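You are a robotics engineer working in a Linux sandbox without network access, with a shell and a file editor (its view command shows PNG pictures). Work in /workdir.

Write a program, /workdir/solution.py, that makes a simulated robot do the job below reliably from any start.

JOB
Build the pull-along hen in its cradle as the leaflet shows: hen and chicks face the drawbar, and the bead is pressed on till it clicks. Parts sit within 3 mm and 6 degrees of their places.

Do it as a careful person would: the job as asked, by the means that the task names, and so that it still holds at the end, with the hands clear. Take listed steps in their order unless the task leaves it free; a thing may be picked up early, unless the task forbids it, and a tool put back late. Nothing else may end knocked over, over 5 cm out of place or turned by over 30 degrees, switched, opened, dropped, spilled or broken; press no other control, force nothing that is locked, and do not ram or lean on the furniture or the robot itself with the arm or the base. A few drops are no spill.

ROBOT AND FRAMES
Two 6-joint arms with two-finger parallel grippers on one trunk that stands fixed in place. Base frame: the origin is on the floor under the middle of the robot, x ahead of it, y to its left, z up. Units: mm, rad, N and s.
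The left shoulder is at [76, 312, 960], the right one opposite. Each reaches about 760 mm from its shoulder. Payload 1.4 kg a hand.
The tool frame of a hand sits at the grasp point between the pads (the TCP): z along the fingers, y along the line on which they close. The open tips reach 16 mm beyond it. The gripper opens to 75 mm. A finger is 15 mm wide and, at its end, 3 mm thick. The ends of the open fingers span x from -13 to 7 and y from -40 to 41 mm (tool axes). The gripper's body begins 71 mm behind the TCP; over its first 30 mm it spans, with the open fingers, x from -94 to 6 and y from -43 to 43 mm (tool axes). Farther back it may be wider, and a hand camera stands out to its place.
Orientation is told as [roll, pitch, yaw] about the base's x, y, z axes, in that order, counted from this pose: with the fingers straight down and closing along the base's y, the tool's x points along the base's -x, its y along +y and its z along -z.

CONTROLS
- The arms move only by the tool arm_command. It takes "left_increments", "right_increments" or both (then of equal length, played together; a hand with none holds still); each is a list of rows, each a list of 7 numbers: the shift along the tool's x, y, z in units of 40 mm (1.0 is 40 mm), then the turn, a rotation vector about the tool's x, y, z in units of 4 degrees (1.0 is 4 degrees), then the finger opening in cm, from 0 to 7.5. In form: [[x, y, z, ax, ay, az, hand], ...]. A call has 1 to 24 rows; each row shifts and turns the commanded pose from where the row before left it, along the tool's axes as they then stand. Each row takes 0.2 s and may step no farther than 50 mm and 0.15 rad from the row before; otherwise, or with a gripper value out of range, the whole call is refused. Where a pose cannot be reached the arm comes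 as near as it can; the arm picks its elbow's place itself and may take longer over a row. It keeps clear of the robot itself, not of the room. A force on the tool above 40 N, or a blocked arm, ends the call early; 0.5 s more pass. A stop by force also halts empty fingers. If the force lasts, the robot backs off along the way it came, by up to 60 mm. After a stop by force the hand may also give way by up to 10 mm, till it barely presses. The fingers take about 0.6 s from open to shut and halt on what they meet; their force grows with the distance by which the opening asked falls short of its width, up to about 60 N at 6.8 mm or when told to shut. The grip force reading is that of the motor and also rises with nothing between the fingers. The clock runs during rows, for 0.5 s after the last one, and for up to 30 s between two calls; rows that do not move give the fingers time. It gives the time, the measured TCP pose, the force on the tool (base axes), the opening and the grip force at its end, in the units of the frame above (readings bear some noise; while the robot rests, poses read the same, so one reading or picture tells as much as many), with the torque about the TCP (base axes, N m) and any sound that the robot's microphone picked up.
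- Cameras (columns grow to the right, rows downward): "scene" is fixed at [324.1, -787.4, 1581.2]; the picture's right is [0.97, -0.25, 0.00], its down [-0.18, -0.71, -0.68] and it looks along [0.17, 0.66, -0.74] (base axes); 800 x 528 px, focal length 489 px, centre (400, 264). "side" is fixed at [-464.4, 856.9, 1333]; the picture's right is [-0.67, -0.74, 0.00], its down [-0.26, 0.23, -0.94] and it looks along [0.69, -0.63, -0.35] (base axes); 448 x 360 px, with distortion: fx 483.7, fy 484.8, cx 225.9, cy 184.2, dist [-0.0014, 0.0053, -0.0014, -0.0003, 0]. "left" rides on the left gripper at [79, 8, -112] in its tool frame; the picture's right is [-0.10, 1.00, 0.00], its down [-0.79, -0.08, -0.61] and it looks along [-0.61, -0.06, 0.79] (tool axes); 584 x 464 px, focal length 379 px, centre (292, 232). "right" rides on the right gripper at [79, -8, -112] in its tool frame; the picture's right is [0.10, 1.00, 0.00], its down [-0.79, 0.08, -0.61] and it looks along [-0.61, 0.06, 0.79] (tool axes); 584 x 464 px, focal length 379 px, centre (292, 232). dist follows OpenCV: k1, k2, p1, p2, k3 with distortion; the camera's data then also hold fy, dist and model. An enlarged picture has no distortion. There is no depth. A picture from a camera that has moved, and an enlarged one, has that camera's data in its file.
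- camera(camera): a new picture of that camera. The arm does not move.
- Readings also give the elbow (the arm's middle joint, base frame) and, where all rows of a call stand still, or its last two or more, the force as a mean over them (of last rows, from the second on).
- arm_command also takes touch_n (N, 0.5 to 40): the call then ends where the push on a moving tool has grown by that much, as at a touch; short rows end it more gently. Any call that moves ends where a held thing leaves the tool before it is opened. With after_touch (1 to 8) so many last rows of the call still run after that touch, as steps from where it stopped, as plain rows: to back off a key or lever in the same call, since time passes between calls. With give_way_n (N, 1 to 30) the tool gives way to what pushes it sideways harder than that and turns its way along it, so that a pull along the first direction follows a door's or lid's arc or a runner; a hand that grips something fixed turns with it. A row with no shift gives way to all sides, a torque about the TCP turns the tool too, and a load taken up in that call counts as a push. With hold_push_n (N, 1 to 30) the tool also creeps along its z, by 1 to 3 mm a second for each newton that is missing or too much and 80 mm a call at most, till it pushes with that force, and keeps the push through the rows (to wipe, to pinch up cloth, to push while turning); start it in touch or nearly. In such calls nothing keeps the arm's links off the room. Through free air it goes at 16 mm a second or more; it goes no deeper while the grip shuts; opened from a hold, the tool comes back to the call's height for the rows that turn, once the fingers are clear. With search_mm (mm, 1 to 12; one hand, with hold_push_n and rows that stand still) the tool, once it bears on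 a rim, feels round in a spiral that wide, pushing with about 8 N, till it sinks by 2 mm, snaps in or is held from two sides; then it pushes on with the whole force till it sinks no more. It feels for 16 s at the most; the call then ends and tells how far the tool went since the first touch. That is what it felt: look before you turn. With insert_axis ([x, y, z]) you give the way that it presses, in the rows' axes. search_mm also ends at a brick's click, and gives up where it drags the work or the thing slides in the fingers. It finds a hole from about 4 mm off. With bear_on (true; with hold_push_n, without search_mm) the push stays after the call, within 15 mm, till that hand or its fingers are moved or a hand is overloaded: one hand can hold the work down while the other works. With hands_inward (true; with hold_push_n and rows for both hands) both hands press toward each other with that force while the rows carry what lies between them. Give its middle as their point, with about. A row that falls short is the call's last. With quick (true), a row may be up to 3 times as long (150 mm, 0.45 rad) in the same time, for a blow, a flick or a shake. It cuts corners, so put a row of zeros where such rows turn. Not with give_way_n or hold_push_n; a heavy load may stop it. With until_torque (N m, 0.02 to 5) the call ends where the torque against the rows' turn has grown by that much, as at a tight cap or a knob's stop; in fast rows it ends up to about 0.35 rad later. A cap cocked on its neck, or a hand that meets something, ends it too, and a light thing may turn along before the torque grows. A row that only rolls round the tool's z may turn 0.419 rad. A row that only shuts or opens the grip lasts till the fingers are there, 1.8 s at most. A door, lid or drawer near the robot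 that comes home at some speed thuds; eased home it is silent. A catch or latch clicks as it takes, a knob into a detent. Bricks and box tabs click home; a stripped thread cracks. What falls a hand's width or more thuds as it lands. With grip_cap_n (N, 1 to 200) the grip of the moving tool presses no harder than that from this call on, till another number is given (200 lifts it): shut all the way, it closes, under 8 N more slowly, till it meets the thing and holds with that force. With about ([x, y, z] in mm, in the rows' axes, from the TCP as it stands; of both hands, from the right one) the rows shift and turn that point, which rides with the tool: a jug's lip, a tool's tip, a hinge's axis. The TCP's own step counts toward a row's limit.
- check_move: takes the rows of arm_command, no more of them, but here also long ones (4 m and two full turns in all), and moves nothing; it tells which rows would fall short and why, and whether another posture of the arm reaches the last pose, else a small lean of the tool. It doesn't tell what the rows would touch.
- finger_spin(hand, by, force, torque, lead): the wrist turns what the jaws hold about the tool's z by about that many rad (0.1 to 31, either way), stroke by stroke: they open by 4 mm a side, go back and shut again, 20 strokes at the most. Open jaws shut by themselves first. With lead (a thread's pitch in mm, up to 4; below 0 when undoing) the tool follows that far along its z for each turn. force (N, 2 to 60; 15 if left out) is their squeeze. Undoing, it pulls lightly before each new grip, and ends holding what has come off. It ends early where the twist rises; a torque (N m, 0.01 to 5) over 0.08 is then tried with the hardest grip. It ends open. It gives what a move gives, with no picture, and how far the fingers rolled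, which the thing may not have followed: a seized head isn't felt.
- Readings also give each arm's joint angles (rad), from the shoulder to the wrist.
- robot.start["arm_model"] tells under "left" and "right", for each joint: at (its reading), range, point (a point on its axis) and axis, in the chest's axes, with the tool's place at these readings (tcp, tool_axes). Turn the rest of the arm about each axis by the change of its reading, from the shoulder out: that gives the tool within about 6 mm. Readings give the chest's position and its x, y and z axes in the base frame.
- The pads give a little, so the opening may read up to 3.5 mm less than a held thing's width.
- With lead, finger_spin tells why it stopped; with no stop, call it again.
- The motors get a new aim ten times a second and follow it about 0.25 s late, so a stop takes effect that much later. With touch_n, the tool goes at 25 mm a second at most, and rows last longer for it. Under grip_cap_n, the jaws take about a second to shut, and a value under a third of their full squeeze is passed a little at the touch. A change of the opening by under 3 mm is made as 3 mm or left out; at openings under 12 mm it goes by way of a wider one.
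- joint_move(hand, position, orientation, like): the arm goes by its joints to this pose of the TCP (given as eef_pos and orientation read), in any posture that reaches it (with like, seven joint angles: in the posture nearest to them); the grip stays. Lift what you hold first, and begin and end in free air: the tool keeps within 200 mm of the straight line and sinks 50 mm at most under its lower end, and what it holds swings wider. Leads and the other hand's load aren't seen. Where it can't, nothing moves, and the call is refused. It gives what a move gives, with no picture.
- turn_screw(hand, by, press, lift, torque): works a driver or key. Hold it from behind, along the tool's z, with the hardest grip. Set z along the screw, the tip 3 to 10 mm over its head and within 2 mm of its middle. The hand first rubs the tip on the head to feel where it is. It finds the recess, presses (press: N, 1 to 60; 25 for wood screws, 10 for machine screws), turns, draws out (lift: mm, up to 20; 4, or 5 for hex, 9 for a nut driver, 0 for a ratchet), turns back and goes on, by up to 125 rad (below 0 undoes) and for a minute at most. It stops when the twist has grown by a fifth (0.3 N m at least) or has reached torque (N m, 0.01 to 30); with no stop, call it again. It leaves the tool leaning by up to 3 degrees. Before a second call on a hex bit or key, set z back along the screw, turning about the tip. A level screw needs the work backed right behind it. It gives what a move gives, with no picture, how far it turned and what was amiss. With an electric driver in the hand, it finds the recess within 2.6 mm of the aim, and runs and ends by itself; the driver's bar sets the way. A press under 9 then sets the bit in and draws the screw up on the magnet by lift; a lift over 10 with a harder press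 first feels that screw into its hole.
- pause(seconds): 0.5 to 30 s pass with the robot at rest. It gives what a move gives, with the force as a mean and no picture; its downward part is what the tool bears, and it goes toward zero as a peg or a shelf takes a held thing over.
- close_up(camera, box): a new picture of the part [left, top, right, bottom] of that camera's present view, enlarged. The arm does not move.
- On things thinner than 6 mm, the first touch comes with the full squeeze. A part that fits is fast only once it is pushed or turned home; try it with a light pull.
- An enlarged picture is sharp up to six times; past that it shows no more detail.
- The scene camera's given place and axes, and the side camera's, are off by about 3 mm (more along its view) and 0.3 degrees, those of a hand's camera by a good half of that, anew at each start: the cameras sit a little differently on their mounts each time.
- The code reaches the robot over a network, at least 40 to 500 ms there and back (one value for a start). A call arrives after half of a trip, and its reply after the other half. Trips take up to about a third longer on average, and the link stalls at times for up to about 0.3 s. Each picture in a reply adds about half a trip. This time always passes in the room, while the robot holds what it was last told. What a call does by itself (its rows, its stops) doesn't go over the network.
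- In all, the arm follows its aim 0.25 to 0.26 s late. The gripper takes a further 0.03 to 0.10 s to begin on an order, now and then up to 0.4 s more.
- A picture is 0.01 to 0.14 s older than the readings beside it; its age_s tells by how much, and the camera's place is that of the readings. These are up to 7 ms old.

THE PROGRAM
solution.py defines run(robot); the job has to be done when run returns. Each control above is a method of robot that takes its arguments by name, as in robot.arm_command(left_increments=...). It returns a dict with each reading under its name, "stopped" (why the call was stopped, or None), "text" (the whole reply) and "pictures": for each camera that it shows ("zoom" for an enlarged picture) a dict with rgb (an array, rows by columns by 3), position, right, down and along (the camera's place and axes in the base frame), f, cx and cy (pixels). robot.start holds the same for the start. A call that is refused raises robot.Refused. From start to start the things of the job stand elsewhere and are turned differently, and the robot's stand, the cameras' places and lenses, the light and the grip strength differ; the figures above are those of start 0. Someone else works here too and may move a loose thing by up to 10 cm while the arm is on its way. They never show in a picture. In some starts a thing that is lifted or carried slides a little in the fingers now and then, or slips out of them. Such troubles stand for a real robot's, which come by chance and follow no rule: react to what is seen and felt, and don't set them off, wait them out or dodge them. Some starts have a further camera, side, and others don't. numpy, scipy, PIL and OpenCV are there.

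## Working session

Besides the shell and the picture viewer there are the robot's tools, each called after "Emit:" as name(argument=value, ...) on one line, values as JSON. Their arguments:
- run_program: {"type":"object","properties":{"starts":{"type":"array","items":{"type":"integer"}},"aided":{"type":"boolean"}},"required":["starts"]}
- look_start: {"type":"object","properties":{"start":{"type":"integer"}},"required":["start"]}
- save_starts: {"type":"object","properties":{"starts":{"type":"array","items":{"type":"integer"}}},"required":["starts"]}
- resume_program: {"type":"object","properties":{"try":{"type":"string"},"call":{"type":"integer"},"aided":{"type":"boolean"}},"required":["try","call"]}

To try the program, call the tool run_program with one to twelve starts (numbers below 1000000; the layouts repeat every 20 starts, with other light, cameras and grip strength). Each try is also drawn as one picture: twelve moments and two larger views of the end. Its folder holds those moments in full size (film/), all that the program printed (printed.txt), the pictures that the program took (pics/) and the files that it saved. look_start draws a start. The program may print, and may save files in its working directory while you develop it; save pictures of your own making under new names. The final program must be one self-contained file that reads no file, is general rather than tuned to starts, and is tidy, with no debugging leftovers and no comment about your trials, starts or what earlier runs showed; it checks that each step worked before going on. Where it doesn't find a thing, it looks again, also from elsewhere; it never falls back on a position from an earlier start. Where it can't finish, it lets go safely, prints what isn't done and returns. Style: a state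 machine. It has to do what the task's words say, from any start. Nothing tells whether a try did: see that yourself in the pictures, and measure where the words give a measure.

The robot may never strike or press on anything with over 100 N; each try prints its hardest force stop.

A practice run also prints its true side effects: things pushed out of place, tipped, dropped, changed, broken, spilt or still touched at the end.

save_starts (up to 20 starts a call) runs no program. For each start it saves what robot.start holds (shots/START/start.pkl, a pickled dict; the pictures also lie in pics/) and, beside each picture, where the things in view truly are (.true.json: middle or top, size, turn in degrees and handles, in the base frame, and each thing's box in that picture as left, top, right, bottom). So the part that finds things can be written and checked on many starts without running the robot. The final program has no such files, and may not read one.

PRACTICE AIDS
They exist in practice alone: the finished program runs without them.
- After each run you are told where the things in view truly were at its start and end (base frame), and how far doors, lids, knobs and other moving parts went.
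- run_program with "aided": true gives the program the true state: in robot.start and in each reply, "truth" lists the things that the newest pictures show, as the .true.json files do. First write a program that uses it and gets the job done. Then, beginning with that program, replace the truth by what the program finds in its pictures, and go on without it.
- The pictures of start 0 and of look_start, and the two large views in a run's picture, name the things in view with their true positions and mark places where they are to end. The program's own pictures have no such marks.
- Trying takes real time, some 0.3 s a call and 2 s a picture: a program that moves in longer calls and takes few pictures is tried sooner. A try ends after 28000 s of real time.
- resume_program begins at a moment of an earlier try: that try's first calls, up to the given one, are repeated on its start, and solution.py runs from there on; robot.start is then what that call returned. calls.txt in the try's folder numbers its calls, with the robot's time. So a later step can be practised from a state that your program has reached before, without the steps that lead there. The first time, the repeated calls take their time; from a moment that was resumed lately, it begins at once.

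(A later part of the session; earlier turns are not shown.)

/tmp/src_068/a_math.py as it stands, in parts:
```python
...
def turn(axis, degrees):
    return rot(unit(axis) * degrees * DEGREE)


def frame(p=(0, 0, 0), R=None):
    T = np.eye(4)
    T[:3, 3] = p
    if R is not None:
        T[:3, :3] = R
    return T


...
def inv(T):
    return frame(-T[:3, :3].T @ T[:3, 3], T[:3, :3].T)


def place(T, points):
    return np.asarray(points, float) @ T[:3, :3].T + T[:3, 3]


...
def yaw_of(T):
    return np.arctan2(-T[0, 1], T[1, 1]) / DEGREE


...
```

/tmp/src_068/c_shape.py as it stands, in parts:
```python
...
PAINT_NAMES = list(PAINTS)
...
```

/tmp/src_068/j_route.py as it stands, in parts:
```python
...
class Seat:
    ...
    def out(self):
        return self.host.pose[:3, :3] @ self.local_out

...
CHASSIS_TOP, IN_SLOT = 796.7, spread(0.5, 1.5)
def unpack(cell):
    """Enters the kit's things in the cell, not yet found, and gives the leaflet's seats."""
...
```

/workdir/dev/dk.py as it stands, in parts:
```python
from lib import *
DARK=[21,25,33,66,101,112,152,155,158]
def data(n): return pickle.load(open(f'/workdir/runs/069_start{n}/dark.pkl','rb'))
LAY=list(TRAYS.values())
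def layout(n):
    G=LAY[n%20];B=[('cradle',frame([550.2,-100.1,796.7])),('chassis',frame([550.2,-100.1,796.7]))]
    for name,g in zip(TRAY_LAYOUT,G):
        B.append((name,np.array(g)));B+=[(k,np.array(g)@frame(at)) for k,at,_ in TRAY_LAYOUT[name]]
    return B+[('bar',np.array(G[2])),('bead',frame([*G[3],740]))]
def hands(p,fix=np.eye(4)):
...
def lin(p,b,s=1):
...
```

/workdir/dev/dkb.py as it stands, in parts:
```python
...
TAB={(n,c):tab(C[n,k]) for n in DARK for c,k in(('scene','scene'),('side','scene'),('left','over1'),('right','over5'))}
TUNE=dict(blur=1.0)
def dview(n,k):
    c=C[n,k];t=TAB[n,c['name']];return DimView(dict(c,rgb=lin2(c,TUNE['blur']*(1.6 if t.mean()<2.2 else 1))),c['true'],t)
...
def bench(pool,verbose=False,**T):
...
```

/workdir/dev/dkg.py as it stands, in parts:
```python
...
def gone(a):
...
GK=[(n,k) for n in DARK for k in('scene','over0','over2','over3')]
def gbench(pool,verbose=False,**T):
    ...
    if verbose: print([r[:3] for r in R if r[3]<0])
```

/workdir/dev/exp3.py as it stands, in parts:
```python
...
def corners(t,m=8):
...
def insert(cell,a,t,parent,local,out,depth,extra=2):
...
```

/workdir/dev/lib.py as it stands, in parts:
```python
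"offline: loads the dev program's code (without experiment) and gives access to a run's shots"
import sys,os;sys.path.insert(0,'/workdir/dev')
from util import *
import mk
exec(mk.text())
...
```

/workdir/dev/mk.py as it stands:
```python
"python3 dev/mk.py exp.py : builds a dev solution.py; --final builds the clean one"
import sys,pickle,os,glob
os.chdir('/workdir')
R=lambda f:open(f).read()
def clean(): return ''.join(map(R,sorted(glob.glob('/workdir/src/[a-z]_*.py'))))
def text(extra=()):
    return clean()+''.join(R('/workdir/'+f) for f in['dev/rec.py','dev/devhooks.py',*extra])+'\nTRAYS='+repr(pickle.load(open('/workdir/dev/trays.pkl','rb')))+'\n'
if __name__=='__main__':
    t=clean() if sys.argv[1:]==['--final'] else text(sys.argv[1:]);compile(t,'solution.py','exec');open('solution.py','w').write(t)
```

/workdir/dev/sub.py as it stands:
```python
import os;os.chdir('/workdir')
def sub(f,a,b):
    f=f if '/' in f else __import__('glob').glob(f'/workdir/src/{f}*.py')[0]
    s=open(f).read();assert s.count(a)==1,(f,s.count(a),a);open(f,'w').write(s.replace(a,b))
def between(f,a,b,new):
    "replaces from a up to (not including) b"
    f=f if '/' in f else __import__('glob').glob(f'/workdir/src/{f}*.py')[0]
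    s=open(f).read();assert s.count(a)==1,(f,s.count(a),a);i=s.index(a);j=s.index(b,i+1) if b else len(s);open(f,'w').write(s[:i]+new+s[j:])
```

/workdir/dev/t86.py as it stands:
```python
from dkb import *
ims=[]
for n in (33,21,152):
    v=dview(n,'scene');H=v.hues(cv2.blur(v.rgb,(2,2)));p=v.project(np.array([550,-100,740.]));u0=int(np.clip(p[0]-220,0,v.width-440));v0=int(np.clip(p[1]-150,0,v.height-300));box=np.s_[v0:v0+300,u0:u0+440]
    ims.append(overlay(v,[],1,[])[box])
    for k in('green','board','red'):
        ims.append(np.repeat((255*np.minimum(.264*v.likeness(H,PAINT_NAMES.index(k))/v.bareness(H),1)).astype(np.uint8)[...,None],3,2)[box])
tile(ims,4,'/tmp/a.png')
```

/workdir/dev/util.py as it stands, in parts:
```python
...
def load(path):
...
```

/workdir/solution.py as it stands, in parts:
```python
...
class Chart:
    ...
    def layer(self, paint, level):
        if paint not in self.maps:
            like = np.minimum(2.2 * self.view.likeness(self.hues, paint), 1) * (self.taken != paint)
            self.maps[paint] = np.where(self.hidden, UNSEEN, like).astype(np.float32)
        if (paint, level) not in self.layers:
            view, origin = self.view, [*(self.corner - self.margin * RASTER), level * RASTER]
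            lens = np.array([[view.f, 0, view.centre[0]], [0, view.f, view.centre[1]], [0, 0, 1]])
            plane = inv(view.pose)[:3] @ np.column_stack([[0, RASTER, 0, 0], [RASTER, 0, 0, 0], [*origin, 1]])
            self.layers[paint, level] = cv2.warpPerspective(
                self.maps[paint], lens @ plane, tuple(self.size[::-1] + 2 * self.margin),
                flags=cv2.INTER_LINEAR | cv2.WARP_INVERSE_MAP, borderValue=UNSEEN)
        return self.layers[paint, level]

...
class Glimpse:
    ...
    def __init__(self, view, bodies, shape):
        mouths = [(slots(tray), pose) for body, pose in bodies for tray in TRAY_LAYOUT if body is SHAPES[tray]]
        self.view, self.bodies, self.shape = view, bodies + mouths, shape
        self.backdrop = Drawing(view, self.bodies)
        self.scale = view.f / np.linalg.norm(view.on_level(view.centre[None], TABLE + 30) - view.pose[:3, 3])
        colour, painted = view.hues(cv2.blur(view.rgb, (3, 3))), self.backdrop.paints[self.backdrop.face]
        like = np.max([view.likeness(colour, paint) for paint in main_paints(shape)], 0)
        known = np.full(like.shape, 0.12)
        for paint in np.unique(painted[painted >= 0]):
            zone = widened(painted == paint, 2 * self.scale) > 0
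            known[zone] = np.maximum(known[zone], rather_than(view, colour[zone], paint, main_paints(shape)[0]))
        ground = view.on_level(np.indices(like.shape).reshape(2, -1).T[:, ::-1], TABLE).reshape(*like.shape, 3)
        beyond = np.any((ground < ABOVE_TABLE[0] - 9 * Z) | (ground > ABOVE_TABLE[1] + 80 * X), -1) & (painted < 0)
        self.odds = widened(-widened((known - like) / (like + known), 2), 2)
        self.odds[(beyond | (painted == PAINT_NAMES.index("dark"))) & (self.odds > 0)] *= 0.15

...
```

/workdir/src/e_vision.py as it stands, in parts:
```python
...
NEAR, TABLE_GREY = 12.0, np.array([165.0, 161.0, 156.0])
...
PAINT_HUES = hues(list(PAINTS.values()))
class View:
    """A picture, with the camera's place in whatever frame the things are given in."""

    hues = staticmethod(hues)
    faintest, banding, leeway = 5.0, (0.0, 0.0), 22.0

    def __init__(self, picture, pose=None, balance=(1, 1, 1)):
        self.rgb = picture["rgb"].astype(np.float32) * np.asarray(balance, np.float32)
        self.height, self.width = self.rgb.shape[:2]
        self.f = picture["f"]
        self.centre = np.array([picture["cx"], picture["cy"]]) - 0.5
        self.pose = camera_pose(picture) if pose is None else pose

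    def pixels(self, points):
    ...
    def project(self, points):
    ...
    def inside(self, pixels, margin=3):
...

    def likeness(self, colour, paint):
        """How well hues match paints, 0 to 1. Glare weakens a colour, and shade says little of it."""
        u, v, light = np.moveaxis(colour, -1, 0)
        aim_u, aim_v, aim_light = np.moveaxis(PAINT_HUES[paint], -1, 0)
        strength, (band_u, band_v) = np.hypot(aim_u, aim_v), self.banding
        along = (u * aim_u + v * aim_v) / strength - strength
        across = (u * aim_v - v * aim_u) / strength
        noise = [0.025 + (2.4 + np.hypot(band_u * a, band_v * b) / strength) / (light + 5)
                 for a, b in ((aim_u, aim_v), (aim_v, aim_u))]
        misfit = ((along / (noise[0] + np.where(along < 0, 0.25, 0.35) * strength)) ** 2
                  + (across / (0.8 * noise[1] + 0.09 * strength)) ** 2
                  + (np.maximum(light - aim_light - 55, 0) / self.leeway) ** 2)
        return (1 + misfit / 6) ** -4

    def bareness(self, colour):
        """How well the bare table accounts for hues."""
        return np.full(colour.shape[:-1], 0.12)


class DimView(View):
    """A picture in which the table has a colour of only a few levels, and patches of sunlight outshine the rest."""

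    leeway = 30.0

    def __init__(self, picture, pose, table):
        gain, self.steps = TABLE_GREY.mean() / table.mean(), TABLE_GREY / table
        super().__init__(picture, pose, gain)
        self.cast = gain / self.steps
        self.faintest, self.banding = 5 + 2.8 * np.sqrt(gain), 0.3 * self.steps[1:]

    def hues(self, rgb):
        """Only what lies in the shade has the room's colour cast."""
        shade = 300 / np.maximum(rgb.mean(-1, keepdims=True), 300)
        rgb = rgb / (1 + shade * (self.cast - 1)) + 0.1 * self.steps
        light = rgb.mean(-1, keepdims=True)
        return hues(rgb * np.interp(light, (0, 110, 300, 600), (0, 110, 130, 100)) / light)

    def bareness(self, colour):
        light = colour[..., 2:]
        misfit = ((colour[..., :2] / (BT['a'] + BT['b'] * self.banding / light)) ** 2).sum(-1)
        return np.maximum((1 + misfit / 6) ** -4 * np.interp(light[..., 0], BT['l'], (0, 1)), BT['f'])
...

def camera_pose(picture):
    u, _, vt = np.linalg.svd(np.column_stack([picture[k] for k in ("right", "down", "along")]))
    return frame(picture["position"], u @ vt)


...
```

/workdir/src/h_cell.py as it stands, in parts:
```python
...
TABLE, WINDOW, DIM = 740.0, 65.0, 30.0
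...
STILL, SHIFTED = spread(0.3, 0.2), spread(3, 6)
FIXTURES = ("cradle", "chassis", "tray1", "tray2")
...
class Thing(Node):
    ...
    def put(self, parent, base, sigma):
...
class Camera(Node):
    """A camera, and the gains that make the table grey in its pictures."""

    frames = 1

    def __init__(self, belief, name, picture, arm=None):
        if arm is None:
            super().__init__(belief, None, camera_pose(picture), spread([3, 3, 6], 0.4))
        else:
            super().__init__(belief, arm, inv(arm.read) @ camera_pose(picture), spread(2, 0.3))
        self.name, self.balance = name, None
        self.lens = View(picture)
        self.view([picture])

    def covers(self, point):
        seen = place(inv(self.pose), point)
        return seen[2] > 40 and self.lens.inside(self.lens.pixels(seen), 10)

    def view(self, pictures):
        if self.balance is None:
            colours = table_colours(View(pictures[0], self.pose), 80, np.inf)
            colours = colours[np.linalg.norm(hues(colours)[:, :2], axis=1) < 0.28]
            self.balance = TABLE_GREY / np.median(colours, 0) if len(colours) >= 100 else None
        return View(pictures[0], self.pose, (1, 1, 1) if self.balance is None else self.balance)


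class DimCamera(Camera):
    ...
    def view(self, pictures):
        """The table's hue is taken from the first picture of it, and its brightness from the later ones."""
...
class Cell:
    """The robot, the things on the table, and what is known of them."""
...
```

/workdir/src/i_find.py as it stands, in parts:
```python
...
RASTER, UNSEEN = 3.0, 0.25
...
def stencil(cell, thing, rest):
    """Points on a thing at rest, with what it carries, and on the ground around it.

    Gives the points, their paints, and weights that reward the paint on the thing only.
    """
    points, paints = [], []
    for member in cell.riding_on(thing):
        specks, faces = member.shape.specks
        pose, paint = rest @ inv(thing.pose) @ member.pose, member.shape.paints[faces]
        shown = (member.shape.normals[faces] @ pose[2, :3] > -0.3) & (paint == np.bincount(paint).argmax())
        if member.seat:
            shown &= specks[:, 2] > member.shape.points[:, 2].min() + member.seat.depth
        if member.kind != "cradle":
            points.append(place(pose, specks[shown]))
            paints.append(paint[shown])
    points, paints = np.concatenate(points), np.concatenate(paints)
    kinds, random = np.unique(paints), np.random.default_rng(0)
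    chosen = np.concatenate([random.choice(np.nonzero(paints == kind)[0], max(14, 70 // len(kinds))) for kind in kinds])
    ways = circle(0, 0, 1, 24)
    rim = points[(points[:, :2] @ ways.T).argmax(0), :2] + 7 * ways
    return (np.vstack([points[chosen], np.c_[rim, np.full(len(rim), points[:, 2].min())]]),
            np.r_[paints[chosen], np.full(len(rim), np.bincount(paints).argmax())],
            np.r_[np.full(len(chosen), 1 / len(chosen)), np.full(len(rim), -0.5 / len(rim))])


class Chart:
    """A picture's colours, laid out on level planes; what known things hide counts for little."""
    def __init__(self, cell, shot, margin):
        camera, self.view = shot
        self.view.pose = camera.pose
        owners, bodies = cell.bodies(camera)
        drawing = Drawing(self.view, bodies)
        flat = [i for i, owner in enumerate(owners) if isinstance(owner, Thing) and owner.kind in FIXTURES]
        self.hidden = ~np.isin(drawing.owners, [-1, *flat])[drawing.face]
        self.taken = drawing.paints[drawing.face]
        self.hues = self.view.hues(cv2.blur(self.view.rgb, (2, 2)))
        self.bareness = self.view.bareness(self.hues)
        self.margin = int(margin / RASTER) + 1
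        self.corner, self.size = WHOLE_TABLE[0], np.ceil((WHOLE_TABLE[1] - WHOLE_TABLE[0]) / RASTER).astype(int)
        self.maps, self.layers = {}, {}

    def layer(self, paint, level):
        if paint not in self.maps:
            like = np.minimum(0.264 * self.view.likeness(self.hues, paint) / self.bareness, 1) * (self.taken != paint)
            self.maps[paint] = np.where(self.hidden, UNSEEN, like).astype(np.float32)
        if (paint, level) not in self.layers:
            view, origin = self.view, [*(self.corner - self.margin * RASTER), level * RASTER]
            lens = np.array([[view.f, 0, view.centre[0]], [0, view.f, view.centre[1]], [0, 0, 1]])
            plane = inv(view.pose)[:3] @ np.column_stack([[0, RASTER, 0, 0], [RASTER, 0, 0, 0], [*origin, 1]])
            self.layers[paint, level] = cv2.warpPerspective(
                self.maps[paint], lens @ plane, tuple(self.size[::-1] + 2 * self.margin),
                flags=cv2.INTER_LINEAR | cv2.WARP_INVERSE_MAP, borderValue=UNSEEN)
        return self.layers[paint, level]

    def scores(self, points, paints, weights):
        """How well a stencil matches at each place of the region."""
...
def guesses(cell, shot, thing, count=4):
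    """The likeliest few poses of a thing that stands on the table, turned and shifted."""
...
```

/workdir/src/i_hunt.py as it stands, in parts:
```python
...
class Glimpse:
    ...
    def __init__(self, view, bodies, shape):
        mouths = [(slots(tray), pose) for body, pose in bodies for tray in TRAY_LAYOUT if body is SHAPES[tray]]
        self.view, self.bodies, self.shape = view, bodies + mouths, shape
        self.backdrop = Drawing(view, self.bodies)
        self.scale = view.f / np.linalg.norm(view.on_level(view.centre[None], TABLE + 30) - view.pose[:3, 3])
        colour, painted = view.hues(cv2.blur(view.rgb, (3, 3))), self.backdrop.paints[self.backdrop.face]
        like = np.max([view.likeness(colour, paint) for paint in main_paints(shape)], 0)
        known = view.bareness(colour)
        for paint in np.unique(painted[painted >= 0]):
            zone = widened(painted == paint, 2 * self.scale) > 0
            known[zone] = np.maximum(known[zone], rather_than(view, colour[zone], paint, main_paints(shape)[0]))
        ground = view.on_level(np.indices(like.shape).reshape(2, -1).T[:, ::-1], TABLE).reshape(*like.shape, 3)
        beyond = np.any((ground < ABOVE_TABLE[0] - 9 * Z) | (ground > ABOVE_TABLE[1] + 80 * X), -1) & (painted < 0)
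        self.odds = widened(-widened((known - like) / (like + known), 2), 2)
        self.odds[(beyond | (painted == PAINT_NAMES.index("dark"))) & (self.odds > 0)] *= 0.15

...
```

View /tmp/a.png

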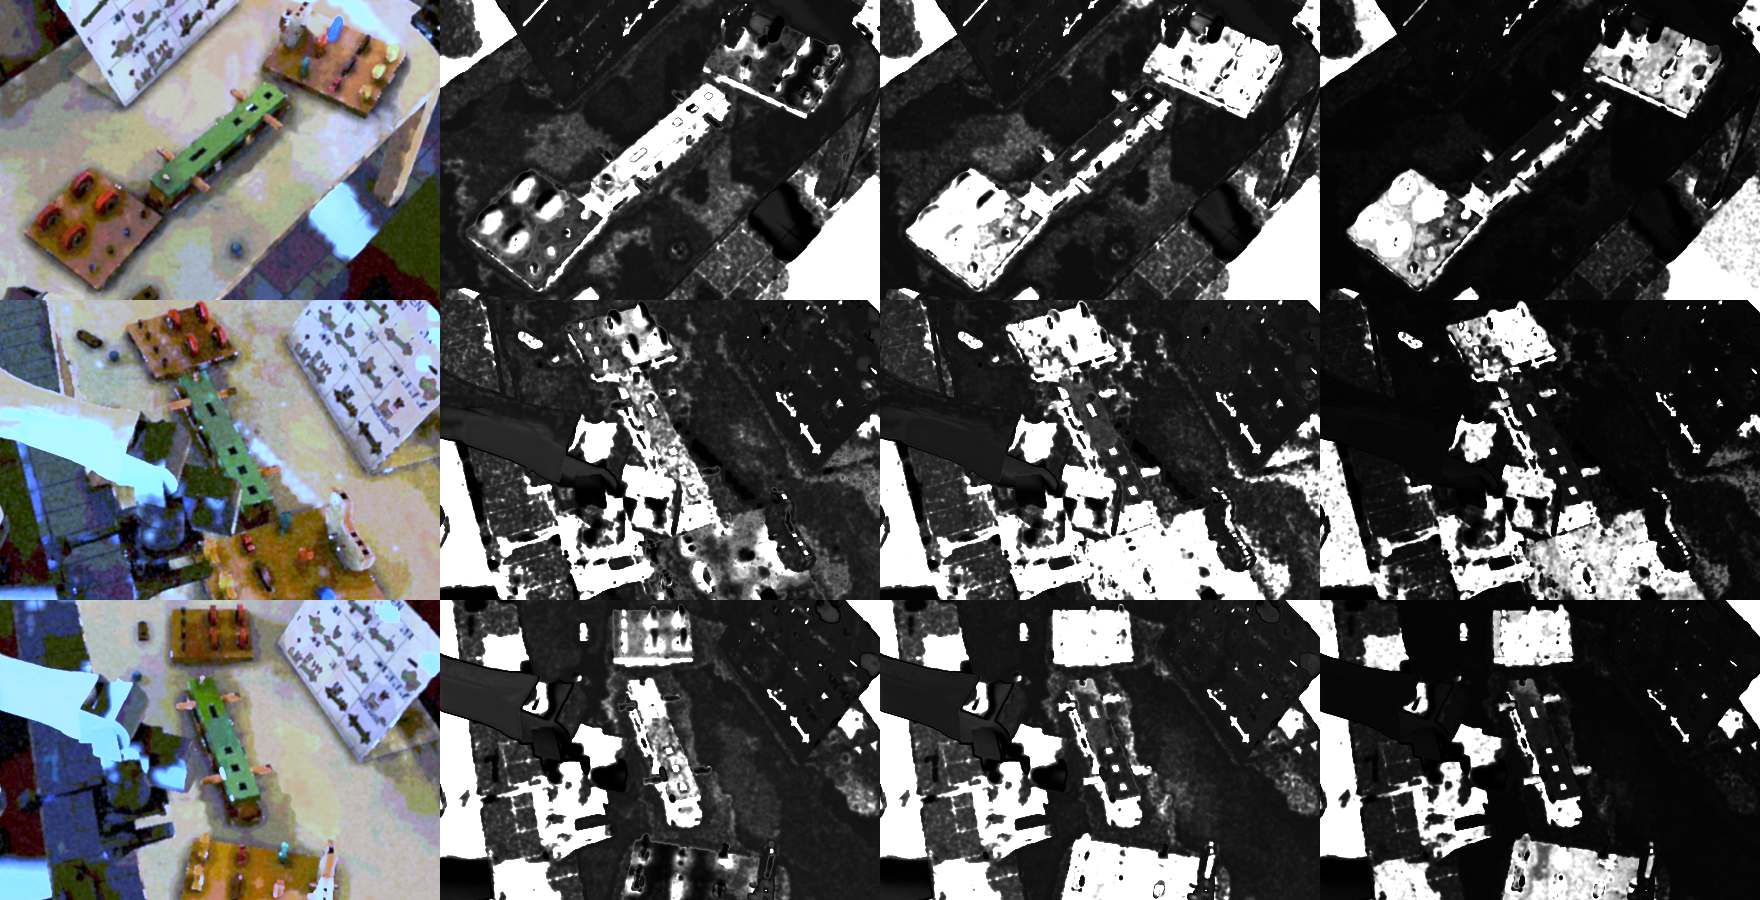

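```bash
cd /workdir/dev; cp -r ../src /tmp/src_072; python3 - <<'E'
import sys;sys.path.insert(0,'/workdir/dev')
from sub import *
sub('/workdir/src/i_find.py','''        self.bareness = self.view.bareness(self.hues)
''','')
sub('/workdir/src/i_find.py','np.minimum(0.264 * self.view.likeness(self.hues, paint) / self.bareness, 1)','np.minimum(2.2 * self.view.likeness(self.hues, paint), 1)')
sub('/workdir/src/i_hunt.py','known = view.bareness(colour)','known = np.full(like.shape, 0.12)')
s=open('/workdir/src/e_vision.py').read()
a=s.index('    def likeness(self');b=s.index('def camera_pose')
s=s[:a]+'''    def likeness(self, colour, paint):
        """How well hues match paints, 0 to 1. Glare weakens a colour, and shade says little of it."""
        u, v, light = np.moveaxis(colour, -1, 0)
        aim_u, aim_v, aim_light = np.moveaxis(PAINT_HUES[paint], -1, 0)
        strength = np.hypot(aim_u, aim_v)
        along = (u * aim_u + v * aim_v) / strength - strength
        across = (u * aim_v - v * aim_u) / strength
        noise = 0.025 + 2.4 / (light + 5)
        misfit = ((along / (noise + np.where(along < 0, 0.25, 0.35) * strength)) ** 2
                  + (across / (0.8 * noise + 0.09 * strength)) ** 2
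                  + (np.maximum(light - aim_light - 55, 0) / 22) ** 2)
        return (1 + misfit / 6) ** -4


TUNE = dict(f0=8, f1=0.36, u0=0.05, u1=0.1, us=0.15, v0=0.2, v1=0.1, dv=0.15, shade=0.75, sl=0.55, l0=10, temp=6, rel=1.0,
            top=200, sun=100, lift=0.1, tl=160, blur=1.0)


class DimView(View):
    """A picture in which the table has a colour of only a few levels, and patches of sunlight outshine the rest."""

    def __init__(self, picture, pose, table):
        gain, self.steps = TABLE_GREY.mean() / table.mean(), np.float32(TABLE_GREY / table)
        super().__init__(picture, pose, gain)
        self.cast, self.faintest = np.float32(gain / self.steps), TUNE["f0"] + TUNE["f1"] * gain
        self.aims = np.float32([*(PAINT_HUES * [1, 1, TUNE["shade"]] - [0, TUNE["dv"], 0]), [0.02, 0.03, TUNE["tl"]]])

    def misfit(self, colour, paint):
        u, v, light = np.moveaxis(colour[..., :3], -1, 0)
        aim_u, aim_v, aim_light = np.moveaxis(self.aims[paint], -1, 0)
        T = TUNE
        return (((u - aim_u) / (T["u0"] + T["us"] * np.abs(aim_u) + T["u1"] * self.steps[1] / light)) ** 2
                + ((v - aim_v) / (T["v0"] + T["us"] * np.abs(aim_v) + T["v1"] * self.steps[2] / light)) ** 2
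                + (np.log((light + T["l0"]) / (aim_light + T["l0"])) / T["sl"]) ** 2)

    def hues(self, rgb):
        """Only what lies in the shade has the room's colour cast. A fourth number tells the least misfit of all."""
        shade = 300 / np.maximum(rgb.mean(-1, keepdims=True), 300)
        rgb = rgb / (1 + shade * (self.cast - 1)) + TUNE["lift"] * self.steps
        light = rgb.mean(-1, keepdims=True)
        colour = hues(rgb * np.interp(light, (0, 110, 300, 600), (0, 110, TUNE["top"], TUNE["sun"])) / light)
        least = np.min([self.misfit(colour, paint) for paint in range(len(self.aims))], 0)
        return np.concatenate([colour, least[..., None]], -1)

    def likeness(self, colour, paint):
        return (1 + (self.misfit(colour, paint) - TUNE["rel"] * colour[..., 3]) / TUNE["temp"]) ** -4


'''+s[b:]
s=s.replace("    faintest, banding, leeway = 5.0, (0.0, 0.0), 22.0\n","    faintest = 5.0\n")
open('/workdir/src/e_vision.py','w').write(s)
for f in('dkb','dkg'):
    s=open(f'/workdir/dev/{f}.py').read().replace("TUNE=dict(blur=1.0)\n","").replace("BT","TUNE");open(f'/workdir/dev/{f}.py','w').write(s)
E
diff <(sed -n '/^def likeness/,/^$/p' /tmp/src_068/e_vision.py | sed 's/^ *//') <(sed -n '/def likeness/,/^$/p' ../src/e_vision.py | head -13| sed 's/^ *//'); sed -n 28,39p ../src/i_hunt.py
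cat > t89.py <<'E'
from dkg import *
with mp.Pool(2) as pool:
    t=time.time();gbench(pool,True);print(time.time()-t);bench(pool,True);print(time.time()-t);gbench(pool,temp=12);bench(pool,temp=12)
E
OMP_NUM_THREADS=1 OPENBLAS_NUM_THREADS=1 python3 t89.py
```

```text
1c1
< def likeness(colour, paint):
---
> def likeness(self, colour, paint):
5c5
< strength, noise = np.hypot(aim_u, aim_v), 0.025 + 2.4 / (light + 5)
---
> strength = np.hypot(aim_u, aim_v)
7a8
> noise = 0.025 + 2.4 / (light + 5)
def widened(image, pixels):
    return cv2.dilate(image.astype(np.float32), np.ones((2 * round(pixels) + 1,) * 2, np.uint8))


def rather_than(view, colours, paint, rival):
    """How well the hues of a patch match its paint, leaving out lit ones that lean to a rival paint."""
    like, way = view.likeness(colours, paint), (PAINT_HUES[rival] - PAINT_HUES[paint])[:2]
    if paint == rival or np.sum(like > 0.3) < 200:
        return like
    lean = colours[:, :2] @ way / (way @ way)
    lit = colours[:, 2] > 0.65 * np.median(colours[like > 0.3, 2]) * PAINT_HUES[rival, 2] / PAINT_HUES[paint, 2]
    return like * np.clip(1.6 - 2.4 * lit * (lean - np.median(lean[like > 0.3])), 0, 1)
{} cradle 1/3/15 tray1 1/3/13 tray2 13/15/18 bar 6/6/6 bead 3/4/5
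[(21, 'scene', 'cradle'), (21, 'scene', 'tray1'), (21, 'over0', 'tray1'), (21, 'over0', 'bead'), (21, 'over2', 'cradle'), (25, 'scene', 'cradle'), (25, 'scene', 'tray1'), (33, 'scene', 'cradle'), (33, 'over0', 'tray1'), (33, 'over2', 'cradle'), (66, 'scene', 'tray1'), (66, 'scene', 'tray2'), (66, 'over2', 'cradle'), (101, 'scene', 'cradle'), (101, 'scene', 'tray1'), (101, 'scene', 'tray2'), (101, 'over0', 'tray1'), (101, 'over2', 'cradle'), (112, 'scene', 'tray1'), (152, 'scene', 'cradle'), (152, 'scene', 'tray1'), (152, 'over2', 'cradle'), (155, 'over0', 'tray1'), (155, 'over2', 'cradle'), (158, 'scene', 'cradle'), (158, 'over3', 'tray2')]
6.04523777961731
{} n 307 found 0.78 missing 0.06 sup 0.80 err 0.36 >2: 0.04 rep 0.502 decoy 0.11 0.01 auc 0.976 | LOW found 0.33 missing 0.13 s
    bar n 5 found 0.90 missing 0.00 sup 0.85 err 0.26 >2: 0.00 rep 0.438 decoy 0.00 0.00 auc 1.000
    bead n 7 found 0.36 missing 0.29 sup 0.59 err 2.11 >2: 0.71 rep 1.091 decoy 0.00 0.00 auc 0.857
    blue n 22 found 0.86 missing 0.05 sup 0.76 err 0.83 >2: 0.00 rep 0.655 decoy 0.00 0.00 auc 1.000
    chassis n 77 found 0.99 missing 0.01 sup 0.87 err 0.21 >2: 0.01 rep 0.329 decoy 0.23 0.03 auc 0.990
    chick n 30 found 0.90 missing 0.00 sup 0.86 err 0.30 >2: 0.00 rep 0.372 decoy 0.20 0.03 auc 0.989
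    comb n 6 found 0.75 missing 0.00 sup 0.75 err 0.22 >2: 0.00 rep 0.223 decoy 0.00 0.00 auc 1.000
    hen n 34 found 0.44 missing 0.28 sup 0.66 err 0.72 >2: 0.09 rep 0.819 decoy 0.00 0.00 auc 0.952
    orange n 26 found 0.69 missing 0.02 sup 0.81 err 0.42 >2: 0.00 rep 0.552 decoy 0.12 0.00 auc 0.994
    pin n 16 found 0.88 missing 0.03 sup 0.86 err 0.23 >2: 0.06 rep 0.391 decoy 0.19 0.06 auc 0.980
    teal n 19 found 0.97 missing 0.00 sup 0.89 err 0.36 >2: 0.00 rep 0.361 decoy 0.05 0.00 auc 1.000
    wheel n 38 found 0.59 missing 0.07 sup 0.74 err 0.21 >2: 0.03 rep 0.426 decoy 0.03 0.00 auc 0.995
    wing n 27 found 0.70 missing 0.06 sup 0.75 err 0.61 >2: 0.04 rep 0.761 decoy 0.04 0.00 auc 0.981
24.928972959518433
{'temp': 12} cradle 0/0/15 tray1 0/0/13 tray2 11/13/18 bar 6/6/6 bead 1/2/5
{'temp': 12} n 307 found 0.91 missing 0.02 sup 0.86 err 0.35 >2: 0.03 rep 0.456 decoy 0.12 0.02 auc 0.992 | LOW found 0.71 missing 0.08 s
```

```bash
cd /workdir/dev; sed -i 's/np.minimum(.264\*v.likeness(H,PAINT_NAMES.index(k))\/v.bareness(H),1)/v.likeness(H,PAINT_NAMES.index(k))/; s/(33,21,152)/(33,21)/' t86.py; rm -f /tmp/a.png; python3 t86.py; cat > t90.py <<'E'
import dkg
from dkg import *
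g0=dkg.guesses
def g(cell,shot,t):
    G=g0(cell,shot,t);P=dict(layout(N))[t.kind];print(N,t.kind,[((place(g,t.shape.middle)-place(P,t.shape.middle))[:2].round().tolist(),round((yaw_of(g)-yaw_of(P))%360)) for g in G]);return G
dkg.guesses=g
for N in(33,21,152): gone((N,'scene',{}))
E
python3 t90.py
```

```text
33 cradle [([166.0, -483.0], 270), ([220.0, -501.0], 90), ([181.0, -489.0], 90), ([1.0, -81.0], 0)]
33 tray1 [([-2.0, 21.0], 358), ([-0.0, -9.0], 8), ([-12.0, 19.0], 23), ([-11.0, -3.0], 68)]
33 tray2 [([-1.0, -0.0], 358), ([-19.0, 9.0], 8)]
21 cradle [([214.0, -537.0], 265), ([-5.0, -69.0], 180), ([-20.0, -54.0], 170), ([-11.0, -66.0], 15)]
21 tray1 [([26.0, -15.0], 25), ([22.0, -14.0], 65), ([-21.0, -25.0], 85), ([-56.0, -616.0], 220)]
21 tray2 [([-1.0, -0.0], 358), ([16.0, 7.0], 343), ([11.0, -1.0], 8), ([42.0, 545.0], 333)]
152 cradle [([1.0, 75.0], 0), ([7.0, -6.0], 350), ([-5.0, 18.0], 185), ([-8.0, 75.0], 185)]
152 tray1 [([-0.0, -7.0], 9), ([-4.0, -62.0], 19), ([-26.0, -34.0], 94), ([-8.0, -43.0], 44)]
152 tray2 [([0.0, -3.0], 0), ([102.0, 662.0], 350)]
```

View /tmp/a.png

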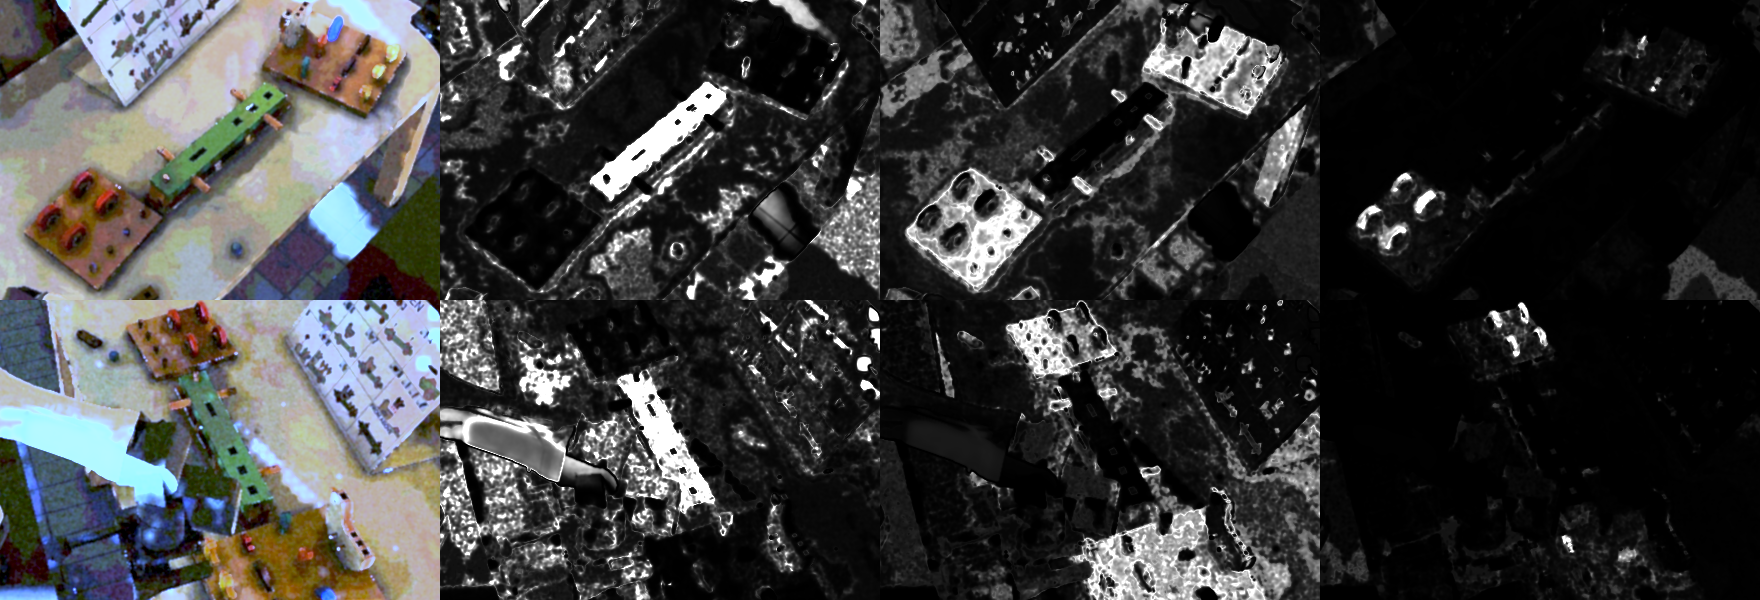

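```bash
cd /workdir/dev; cat > t91.py <<'E'
import dkg
from dkg import *
def g(cell,shot,t):
    rest = frame((CHASSIS_TOP if t.kind == "cradle" else TABLE) * Z);P=dict(layout(N))[t.kind]
    pts,pa,w=stencil(cell,t,rest);ch=Chart(cell,shot,np.linalg.norm(pts[:,:2],axis=1).max());v=shot[1]
    px=v.project(place(P@inv(rest),pts)).round().astype(int);sc=ch.scores(pts@turn(Z,yaw_of(P)).T,pa,w);i,j=((P[:2,3]-ch.corner)/RASTER).round().astype(int)
    print(t.kind,sc[i,j],sc.max(),ch.hidden.mean(),ch.hidden[px[:,1],px[:,0]].mean())
    for p in np.unique(pa): print('  ',PAINT_NAMES[p],[ch.maps[p][px[m,1],px[m,0]].mean() for m in((pa==p)&(w>0),(pa==p)&(w<0)) if m.any()],ch.maps[p].dtype,ch.maps[p].shape)
    return []
dkg.guesses=g
for N in(33,): gone((N,'scene',{}))
E
python3 t91.py
```

```text
cradle 0.69647443 0.7538531 0.03565577651515151 0.0
   green [np.float32(0.94894475), np.float32(0.4746543)] float32 (528, 800)
tray1 0.5647914 0.6590218 0.03565577651515151 0.0
   red [np.float32(0.74176604)] float32 (528, 800)
   walnut [np.float32(0.8694085)] float32 (528, 800)
   board [np.float32(0.7585537), np.float32(0.46396753)] float32 (528, 800)
tray2 0.65459394 0.65459394 0.040508996212121215 0.0
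   red [np.float32(0.72601324)] float32 (528, 800)
   walnut [np.float32(0.8428823)] float32 (528, 800)
   birch [np.float32(0.6277367)] float32 (528, 800)
   board [np.float32(0.7960105), np.float32(0.21672599)] float32 (528, 800)
   teal [np.float32(0.6585519)] float32 (528, 800)
   orange [np.float32(0.74701583)] float32 (528, 800)
   blue [np.float32(0.9454065)] float32 (528, 800)
   yellow [np.float32(0.82661337)] float32 (528, 800)
```

```bash
cd /workdir/dev; python3 - <<'E'
import sys;sys.path.insert(0,'/workdir/dev')
from sub import *
sub('e_','''        return (1 + misfit / 6) ** -4

''','''        return (1 + misfit / 6) ** -4

    patch_likeness = likeness

''')
sub('e_','''/ TUNE["temp"]) ** -4
''','''/ TUNE["temp"]) ** -4

    def patch_likeness(self, colour, paint):
        """Stricter, for use where no edge bears the colour out."""
        return self.likeness(colour, paint) ** TUNE["pw"] * TUNE["pk"]
''')
sub('e_','temp=6, rel=1.0,','temp=12, rel=1.0, pw=4, pk=0.7,')
E
sed -i 's/view\.likeness(/view.patch_likeness(/' ../src/i_find.py ../src/i_hunt.py; grep -n "patch_likeness" ../src/i_*.py | cut -c1-150
python3 - <<'E'
s=open('/workdir/dev/dkg.py').read()+"    return np.mean([1-.1*r[3] if r[3]>=0 else 0 for r in R])\n"
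open('/workdir/dev/dkg.py','w').write(s)
E
cat > t89.py <<'E'
from dkg import *
with mp.Pool(2) as pool:
    for T in({},dict(pw=2.5),dict(pw=6),dict(pk=.5),dict(pk=1),dict(sun=160),dict(pw=2.5,pk=.5)): gbench(pool,not T,**T)
E
OMP_NUM_THREADS=1 OPENBLAS_NUM_THREADS=1 python3 t89.py
```

```text
../src/i_find.py:52:            like = np.minimum(2.2 * self.view.patch_likeness(self.hues, paint), 1) * (self.taken != paint)
../src/i_hunt.py:34:    like, way = view.patch_likeness(colours, paint), (PAINT_HUES[rival] - PAINT_HUES[paint])[:2]
../src/i_hunt.py:51:        like = np.max([view.patch_likeness(colour, paint) for paint in main_paints(shape)], 0)
{} cradle 5/7/15 tray1 3/4/13 tray2 13/13/18 bar 4/6/6 bead 4/5/5
[(21, 'over0', 'tray1'), (25, 'scene', 'cradle'), (25, 'scene', 'tray1'), (25, 'over3', 'tray2'), (33, 'scene', 'cradle'), (33, 'over0', 'tray1'), (66, 'scene', 'tray1'), (66, 'scene', 'tray2'), (66, 'over2', 'cradle'), (101, 'scene', 'cradle'), (101, 'scene', 'tray2'), (101, 'over0', 'tray1'), (101, 'over2', 'cradle'), (112, 'scene', 'tray1'), (152, 'scene', 'cradle'), (152, 'scene', 'tray1'), (155, 'scene', 'tray1'), (155, 'over2', 'cradle'), (155, 'over3', 'tray2'), (158, 'scene', 'cradle'), (158, 'scene', 'tray1'), (158, 'over3', 'tray2')]
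{'pw': 2.5} cradle 2/3/15 tray1 2/4/13 tray2 14/15/18 bar 6/6/6 bead 4/4/5
{'pw': 6} cradle 4/9/15 tray1 2/6/13 tray2 12/12/18 bar 3/4/6 bead 4/4/5
{'pk': 0.5} cradle 5/9/15 tray1 1/4/13 tray2 12/12/18 bar 4/5/6 bead 4/4/5
{'pk': 1} cradle 3/8/15 tray1 3/6/13 tray2 14/15/18 bar 5/6/6 bead 4/4/5
{'sun': 160} cradle 7/9/15 tray1 3/4/13 tray2 12/12/18 bar 4/6/6 bead 4/4/5
{'pw': 2.5, 'pk': 0.5} cradle 5/7/15 tray1 3/5/13 tray2 14/14/18 bar 4/6/6 bead 4/4/5
```

```bash
cd /workdir/dev; cat > t92.py <<'E'
"bright benchmark of guesses"
from dk import *
import multiprocessing as mp
cv2.setNumThreads(1)
class R: pass
def one(n):
    r=R();r.start=pickle.load(open(f'/workdir/shots/{n}/start.pkl','rb'));cell=Cell(r);unpack(cell);cam=cell.cameras['scene'];v=cam.view([r.start['pictures']['scene']]);L=dict(layout(n)[::-1]);out=[]
    for t in [t for t in cell.things if t.parent is None][:3]:
        P=L[t.kind];m=place(P,t.shape.middle);G=guesses(cell,(cam,v),t);ok=[np.linalg.norm(place(g,t.shape.middle)-m)<20 and abs((yaw_of(g)-yaw_of(P)+90)%180-90)<8 for g in G]
        out.append(ok.index(True) if any(ok) else -1);t.found=True;t.put(None,P,STILL)
    return out
with mp.Pool(2) as pool: A=np.array(pool.map(one,[n for n in range(80) if n not in DARK]))
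print(len(A),(A==0).sum(0),(A>=0).sum(0))
E
export OMP_NUM_THREADS=1 OPENBLAS_NUM_THREADS=1; python3 t92.py; python3 - <<'E'
import sys;sys.path.insert(0,'/workdir/dev')
from sub import *
sub('/workdir/src/i_find.py','''    rim = points[(points[:, :2] @ ways.T).argmax(0), :2] + 7 * ways
''','''    corners = points[(points[:, :2] @ ways.T).argmax(0), :2] + 7 * ways
    round_it = np.cumsum(np.linalg.norm(corners - np.roll(corners, 1, 0), axis=1))
    rim = np.transpose([np.interp(np.arange(48) / 48, round_it / round_it[-1], axis, period=1) for axis in corners.T])
''')
sub('/workdir/src/i_find.py','max(14, 70 // len(kinds))','max(20, 130 // len(kinds))')
E
python3 t92.py; python3 t89.py
```

```text
76 [65 74 73] [74 75 74]
76 [69 75 70] [72 75 70]
{} cradle 4/9/15 tray1 5/5/13 tray2 8/8/18 bar 6/6/6 bead 4/4/5
[(21, 'over0', 'tray1'), (21, 'over0', 'bead'), (21, 'over2', 'cradle'), (21, 'over3', 'tray2'), (25, 'over3', 'tray2'), (33, 'scene', 'tray2'), (33, 'over0', 'tray1'), (33, 'over2', 'cradle'), (33, 'over3', 'tray2'), (66, 'scene', 'tray1'), (66, 'scene', 'tray2'), (66, 'over2', 'cradle'), (101, 'scene', 'cradle'), (101, 'scene', 'tray2'), (101, 'over0', 'tray1'), (101, 'over2', 'cradle'), (112, 'scene', 'tray1'), (152, 'scene', 'tray1'), (155, 'scene', 'tray2'), (155, 'over0', 'tray1'), (155, 'over2', 'cradle'), (155, 'over3', 'tray2'), (158, 'scene', 'tray1'), (158, 'scene', 'tray2'), (158, 'over3', 'tray2')]
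{'pw': 2.5} cradle 5/10/15 tray1 7/9/13 tray2 14/14/18 bar 6/6/6 bead 4/5/5
{'pw': 6} cradle 5/8/15 tray1 5/5/13 tray2 8/8/18 bar 4/6/6 bead 4/4/5
{'pk': 0.5} cradle 4/8/15 tray1 5/5/13 tray2 8/8/18 bar 5/6/6 bead 4/4/5
{'pk': 1} cradle 5/10/15 tray1 6/9/13 tray2 12/12/18 bar 6/6/6 bead 4/5/5
{'sun': 160} cradle 4/10/15 tray1 5/5/13 tray2 8/8/18 bar 6/6/6 bead 4/4/5
{'pw': 2.5, 'pk': 0.5} cradle 5/10/15 tray1 5/5/13 tray2 10/10/18 bar 6/6/6 bead 4/4/5
```

```bash
cd /workdir/dev; export OMP_NUM_THREADS=1 OPENBLAS_NUM_THREADS=1; cat > t90.py <<'E'
import dkg
from dkg import *
g0=dkg.guesses
def g(cell,shot,t):
    G=g0(cell,shot,t);P=dict(layout(N))[t.kind]
    rest = frame((CHASSIS_TOP if t.kind == "cradle" else TABLE) * Z)
    pts,pa,w=stencil(cell,t,rest);ch=Chart(cell,shot,np.linalg.norm(pts[:,:2],axis=1).max());v=shot[1]
    px=v.project(place(P@inv(rest),pts)).round().astype(int);ins=v.inside(px);sc=ch.scores(pts@turn(Z,yaw_of(P)).T,pa,w);i,j=((P[:2,3]-ch.corner)/RASTER).round().astype(int)
    E=[((place(g,t.shape.middle)-place(P,t.shape.middle))[:2].round().astype(int).tolist(),round((yaw_of(g)-yaw_of(P))%360)) for g in G]
    if not any(np.linalg.norm(e)<14 and abs((y+90)%180-90)<8 for e,y in E) and t.kind in FIXTURES: print(N,K,t.kind,E[:3],f'{sc[i,j]:.2f} in {ins.mean():.2f}',*[f"{PAINT_NAMES[p]} "+'/'.join(f'{ch.maps[p][px[m,1],px[m,0]].mean():.2f}' for m in((pa==p)&(w>0)&ins,(pa==p)&(w<0)&ins) if m.any()) for p in np.unique(pa)])
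    return G
dkg.guesses=g
for N,K in GK:
    if N not in LOW or K in('scene','over3'): gone((N,K,dict(pw=2.5,pk=.7)))
E
python3 t90.py
```

```text
21 over3 tray2 [] 0.39 in 1.00 red 0.84 walnut 0.64 birch 0.23 board 0.39/0.36 teal 0.28 orange 0.66 blue 0.75 yellow 0.77
33 scene tray2 [([2, -15], 358)] 0.38 in 1.00 red 0.45 walnut 0.74 birch 0.38 board 0.61/0.38 teal 0.40 orange 0.60 blue 0.68 yellow 0.61
33 over0 tray1 [([2, -42], 3)] 0.34 in 1.00 red 0.25 walnut 0.77 board 0.45/0.27
66 scene tray1 [] 0.18 in 1.00 red 0.30 walnut 0.28 board 0.21/0.16
66 scene tray2 [] 0.29 in 1.00 red 0.39 walnut 0.48 birch 0.67 board 0.56/0.55 teal 0.60 orange 0.87 blue 0.41 yellow 0.67
66 over2 cradle [([7, 96], 355), ([-8, 78], 185), ([10, 66], 10)] 0.31 in 1.00 green 0.51/0.37
101 over2 cradle [([1, 48], 0)] 0.36 in 1.00 green 0.52/0.31
112 scene tray1 [([-2, -20], 359), ([0, 8], 9), ([-8, -69], 284)] 0.43 in 1.00 red 0.49 walnut 0.88 board 0.73/0.51
155 over0 tray1 [] 0.32 in 1.00 red 0.32 walnut 0.68 board 0.54/0.32
155 over2 cradle [] 0.29 in 1.00 green 0.43/0.25
158 scene cradle [([4, 15], 0), ([4, -24], 180), ([4, -24], 0)] 0.68 in 1.00 green 0.90/0.37
158 over3 tray2 [] 0.23 in 1.00 red 0.17 walnut 0.59 birch 0.48 board 0.45/0.39 teal 0.26 orange 0.38 blue 0.34 yellow 0.61
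```

```bash
cd /workdir/dev; export OMP_NUM_THREADS=1 OPENBLAS_NUM_THREADS=1; python3 - <<'E'
import sys;sys.path.insert(0,'/workdir/dev')
from sub import *
sub('e_','''[0.02, 0.03, TUNE["tl"]]])''','''[0.02, 0.03, TUNE["tl"]], [0.02, 0.03, TUNE["tl2"]]])''')
sub('e_','tl=160,','tl=160, tl2=70, sd=0.55,')
sub('e_','''/ T["sl"]) ** 2)''','''/ np.where(light > aim_light, T["sl"], T["sd"])) ** 2)''')
E
cat > t93.py <<'E'
from lib import *
from scipy.optimize import minimize
S=np.load('/tmp/dks.npy');rs=np.random.default_rng(0);S=np.concatenate([rs.permutation(S[S[:,0]==p])[:6000 if p==13 else 2000] for p in range(14)])
v=DimView.__new__(DimView);st=S[:,4:7];tab=TABLE_GREY/st;gain=TABLE_GREY.mean()/tab.mean(1,keepdims=True);cast=gain/st;y=S[:,0].astype(int)
K='u0 u1 us v0 v1 dv shade sl sd l0 top sun lift tl tl2'.split();T0=dict(TUNE)
def M():
    T=TUNE;rgb=S[:,1:4];shade=300/np.maximum(rgb.mean(-1,keepdims=True),300);rgb=rgb/(1+shade*(cast-1))+T['lift']*st;light=rgb.mean(-1,keepdims=True)
    c=hues(rgb*np.interp(light,(0,110,300,600),(0,110,T['top'],T['sun']))/light);v.steps=st.T
    v.aims=np.float32([*(PAINT_HUES*[1,1,T["shade"]]-[0,T["dv"],0]),[.02,.03,T["tl"]],[.02,.03,T["tl2"]]])
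    m=np.array([v.misfit(c,p) for p in range(15)]);L=(1+(m-m.min(0))/12)**-10;return np.vstack([L[:13],L[13:].sum(0)*1.5])
def f(x):
    TUNE.update({k:T0[k]*np.exp(a) for k,a in zip(K,x)});L=M();return -np.log(L[y,np.arange(len(y))]/L.sum(0)+.003).mean()+.002*x@x
print(f(np.zeros(len(K))));r=minimize(f,np.zeros(len(K)),method='L-BFGS-B',options=dict(eps=.01,maxiter=30));print(f(r.x),{k:round(float(TUNE[k]),3) for k in K})
L=M();L[13]/=1.5
for p,n in enumerate(PAINT_NAMES+['table']):
    if (y==p).any(): print(f'{n:7}',(L[:,y==p].mean(1)*100).round().astype(int))
E
python3 t93.py
```

```text
1.6480266643159587
1.448978846173802 {'u0': 0.111, 'u1': 0.068, 'us': 0.065, 'v0': 0.24, 'v1': 0.064, 'dv': 0.313, 'shade': 0.752, 'sl': 0.386, 'sd': 0.371, 'l0': 54.488, 'top': 108.838, 'sun': 71.556, 'lift': 0.039, 'tl': 126.728, 'tl2': 123.11}
green   [86  0  4  1  3  2 30  0  5  3 13  1 12 12]
red     [ 2 71 25  7  3  6  1 53  2  4  1 13  9  1]
walnut  [13  9 70 24 24 35  3 16  5 36  4 39 46 18]
beech   [ 5  4 26 57 34 49  1 28  3 48  2 50 14 27]
birch   [ 25   0  15  18  56  32   1   1   6  16   8  16  20 159]
board   [ 5  3 25 40 30 42  1 26  3 60  3 41 11 29]
teal    [30  0  4  1  1  1 67  0 22  1 56  1 18  3]
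orange  [ 0 32 13 17  5 13  0 82  0 19  0 22  2  2]
blue    [11  0  2  0  1  0 18  0 56  0 85  0  8  3]
yellow  [ 2  1  4 12  9 13  0 15  0 93  0 10  1 13]
cradle  [13 10 64 23 27 34  4 15  6 32  4 35 42 28]
dark    [38  4 28  5 12 10 10  3 33  7 32  8 58 31]
table   [ 23   0   9  14  47  24   1   0   8  12  10  10  15 165]
```

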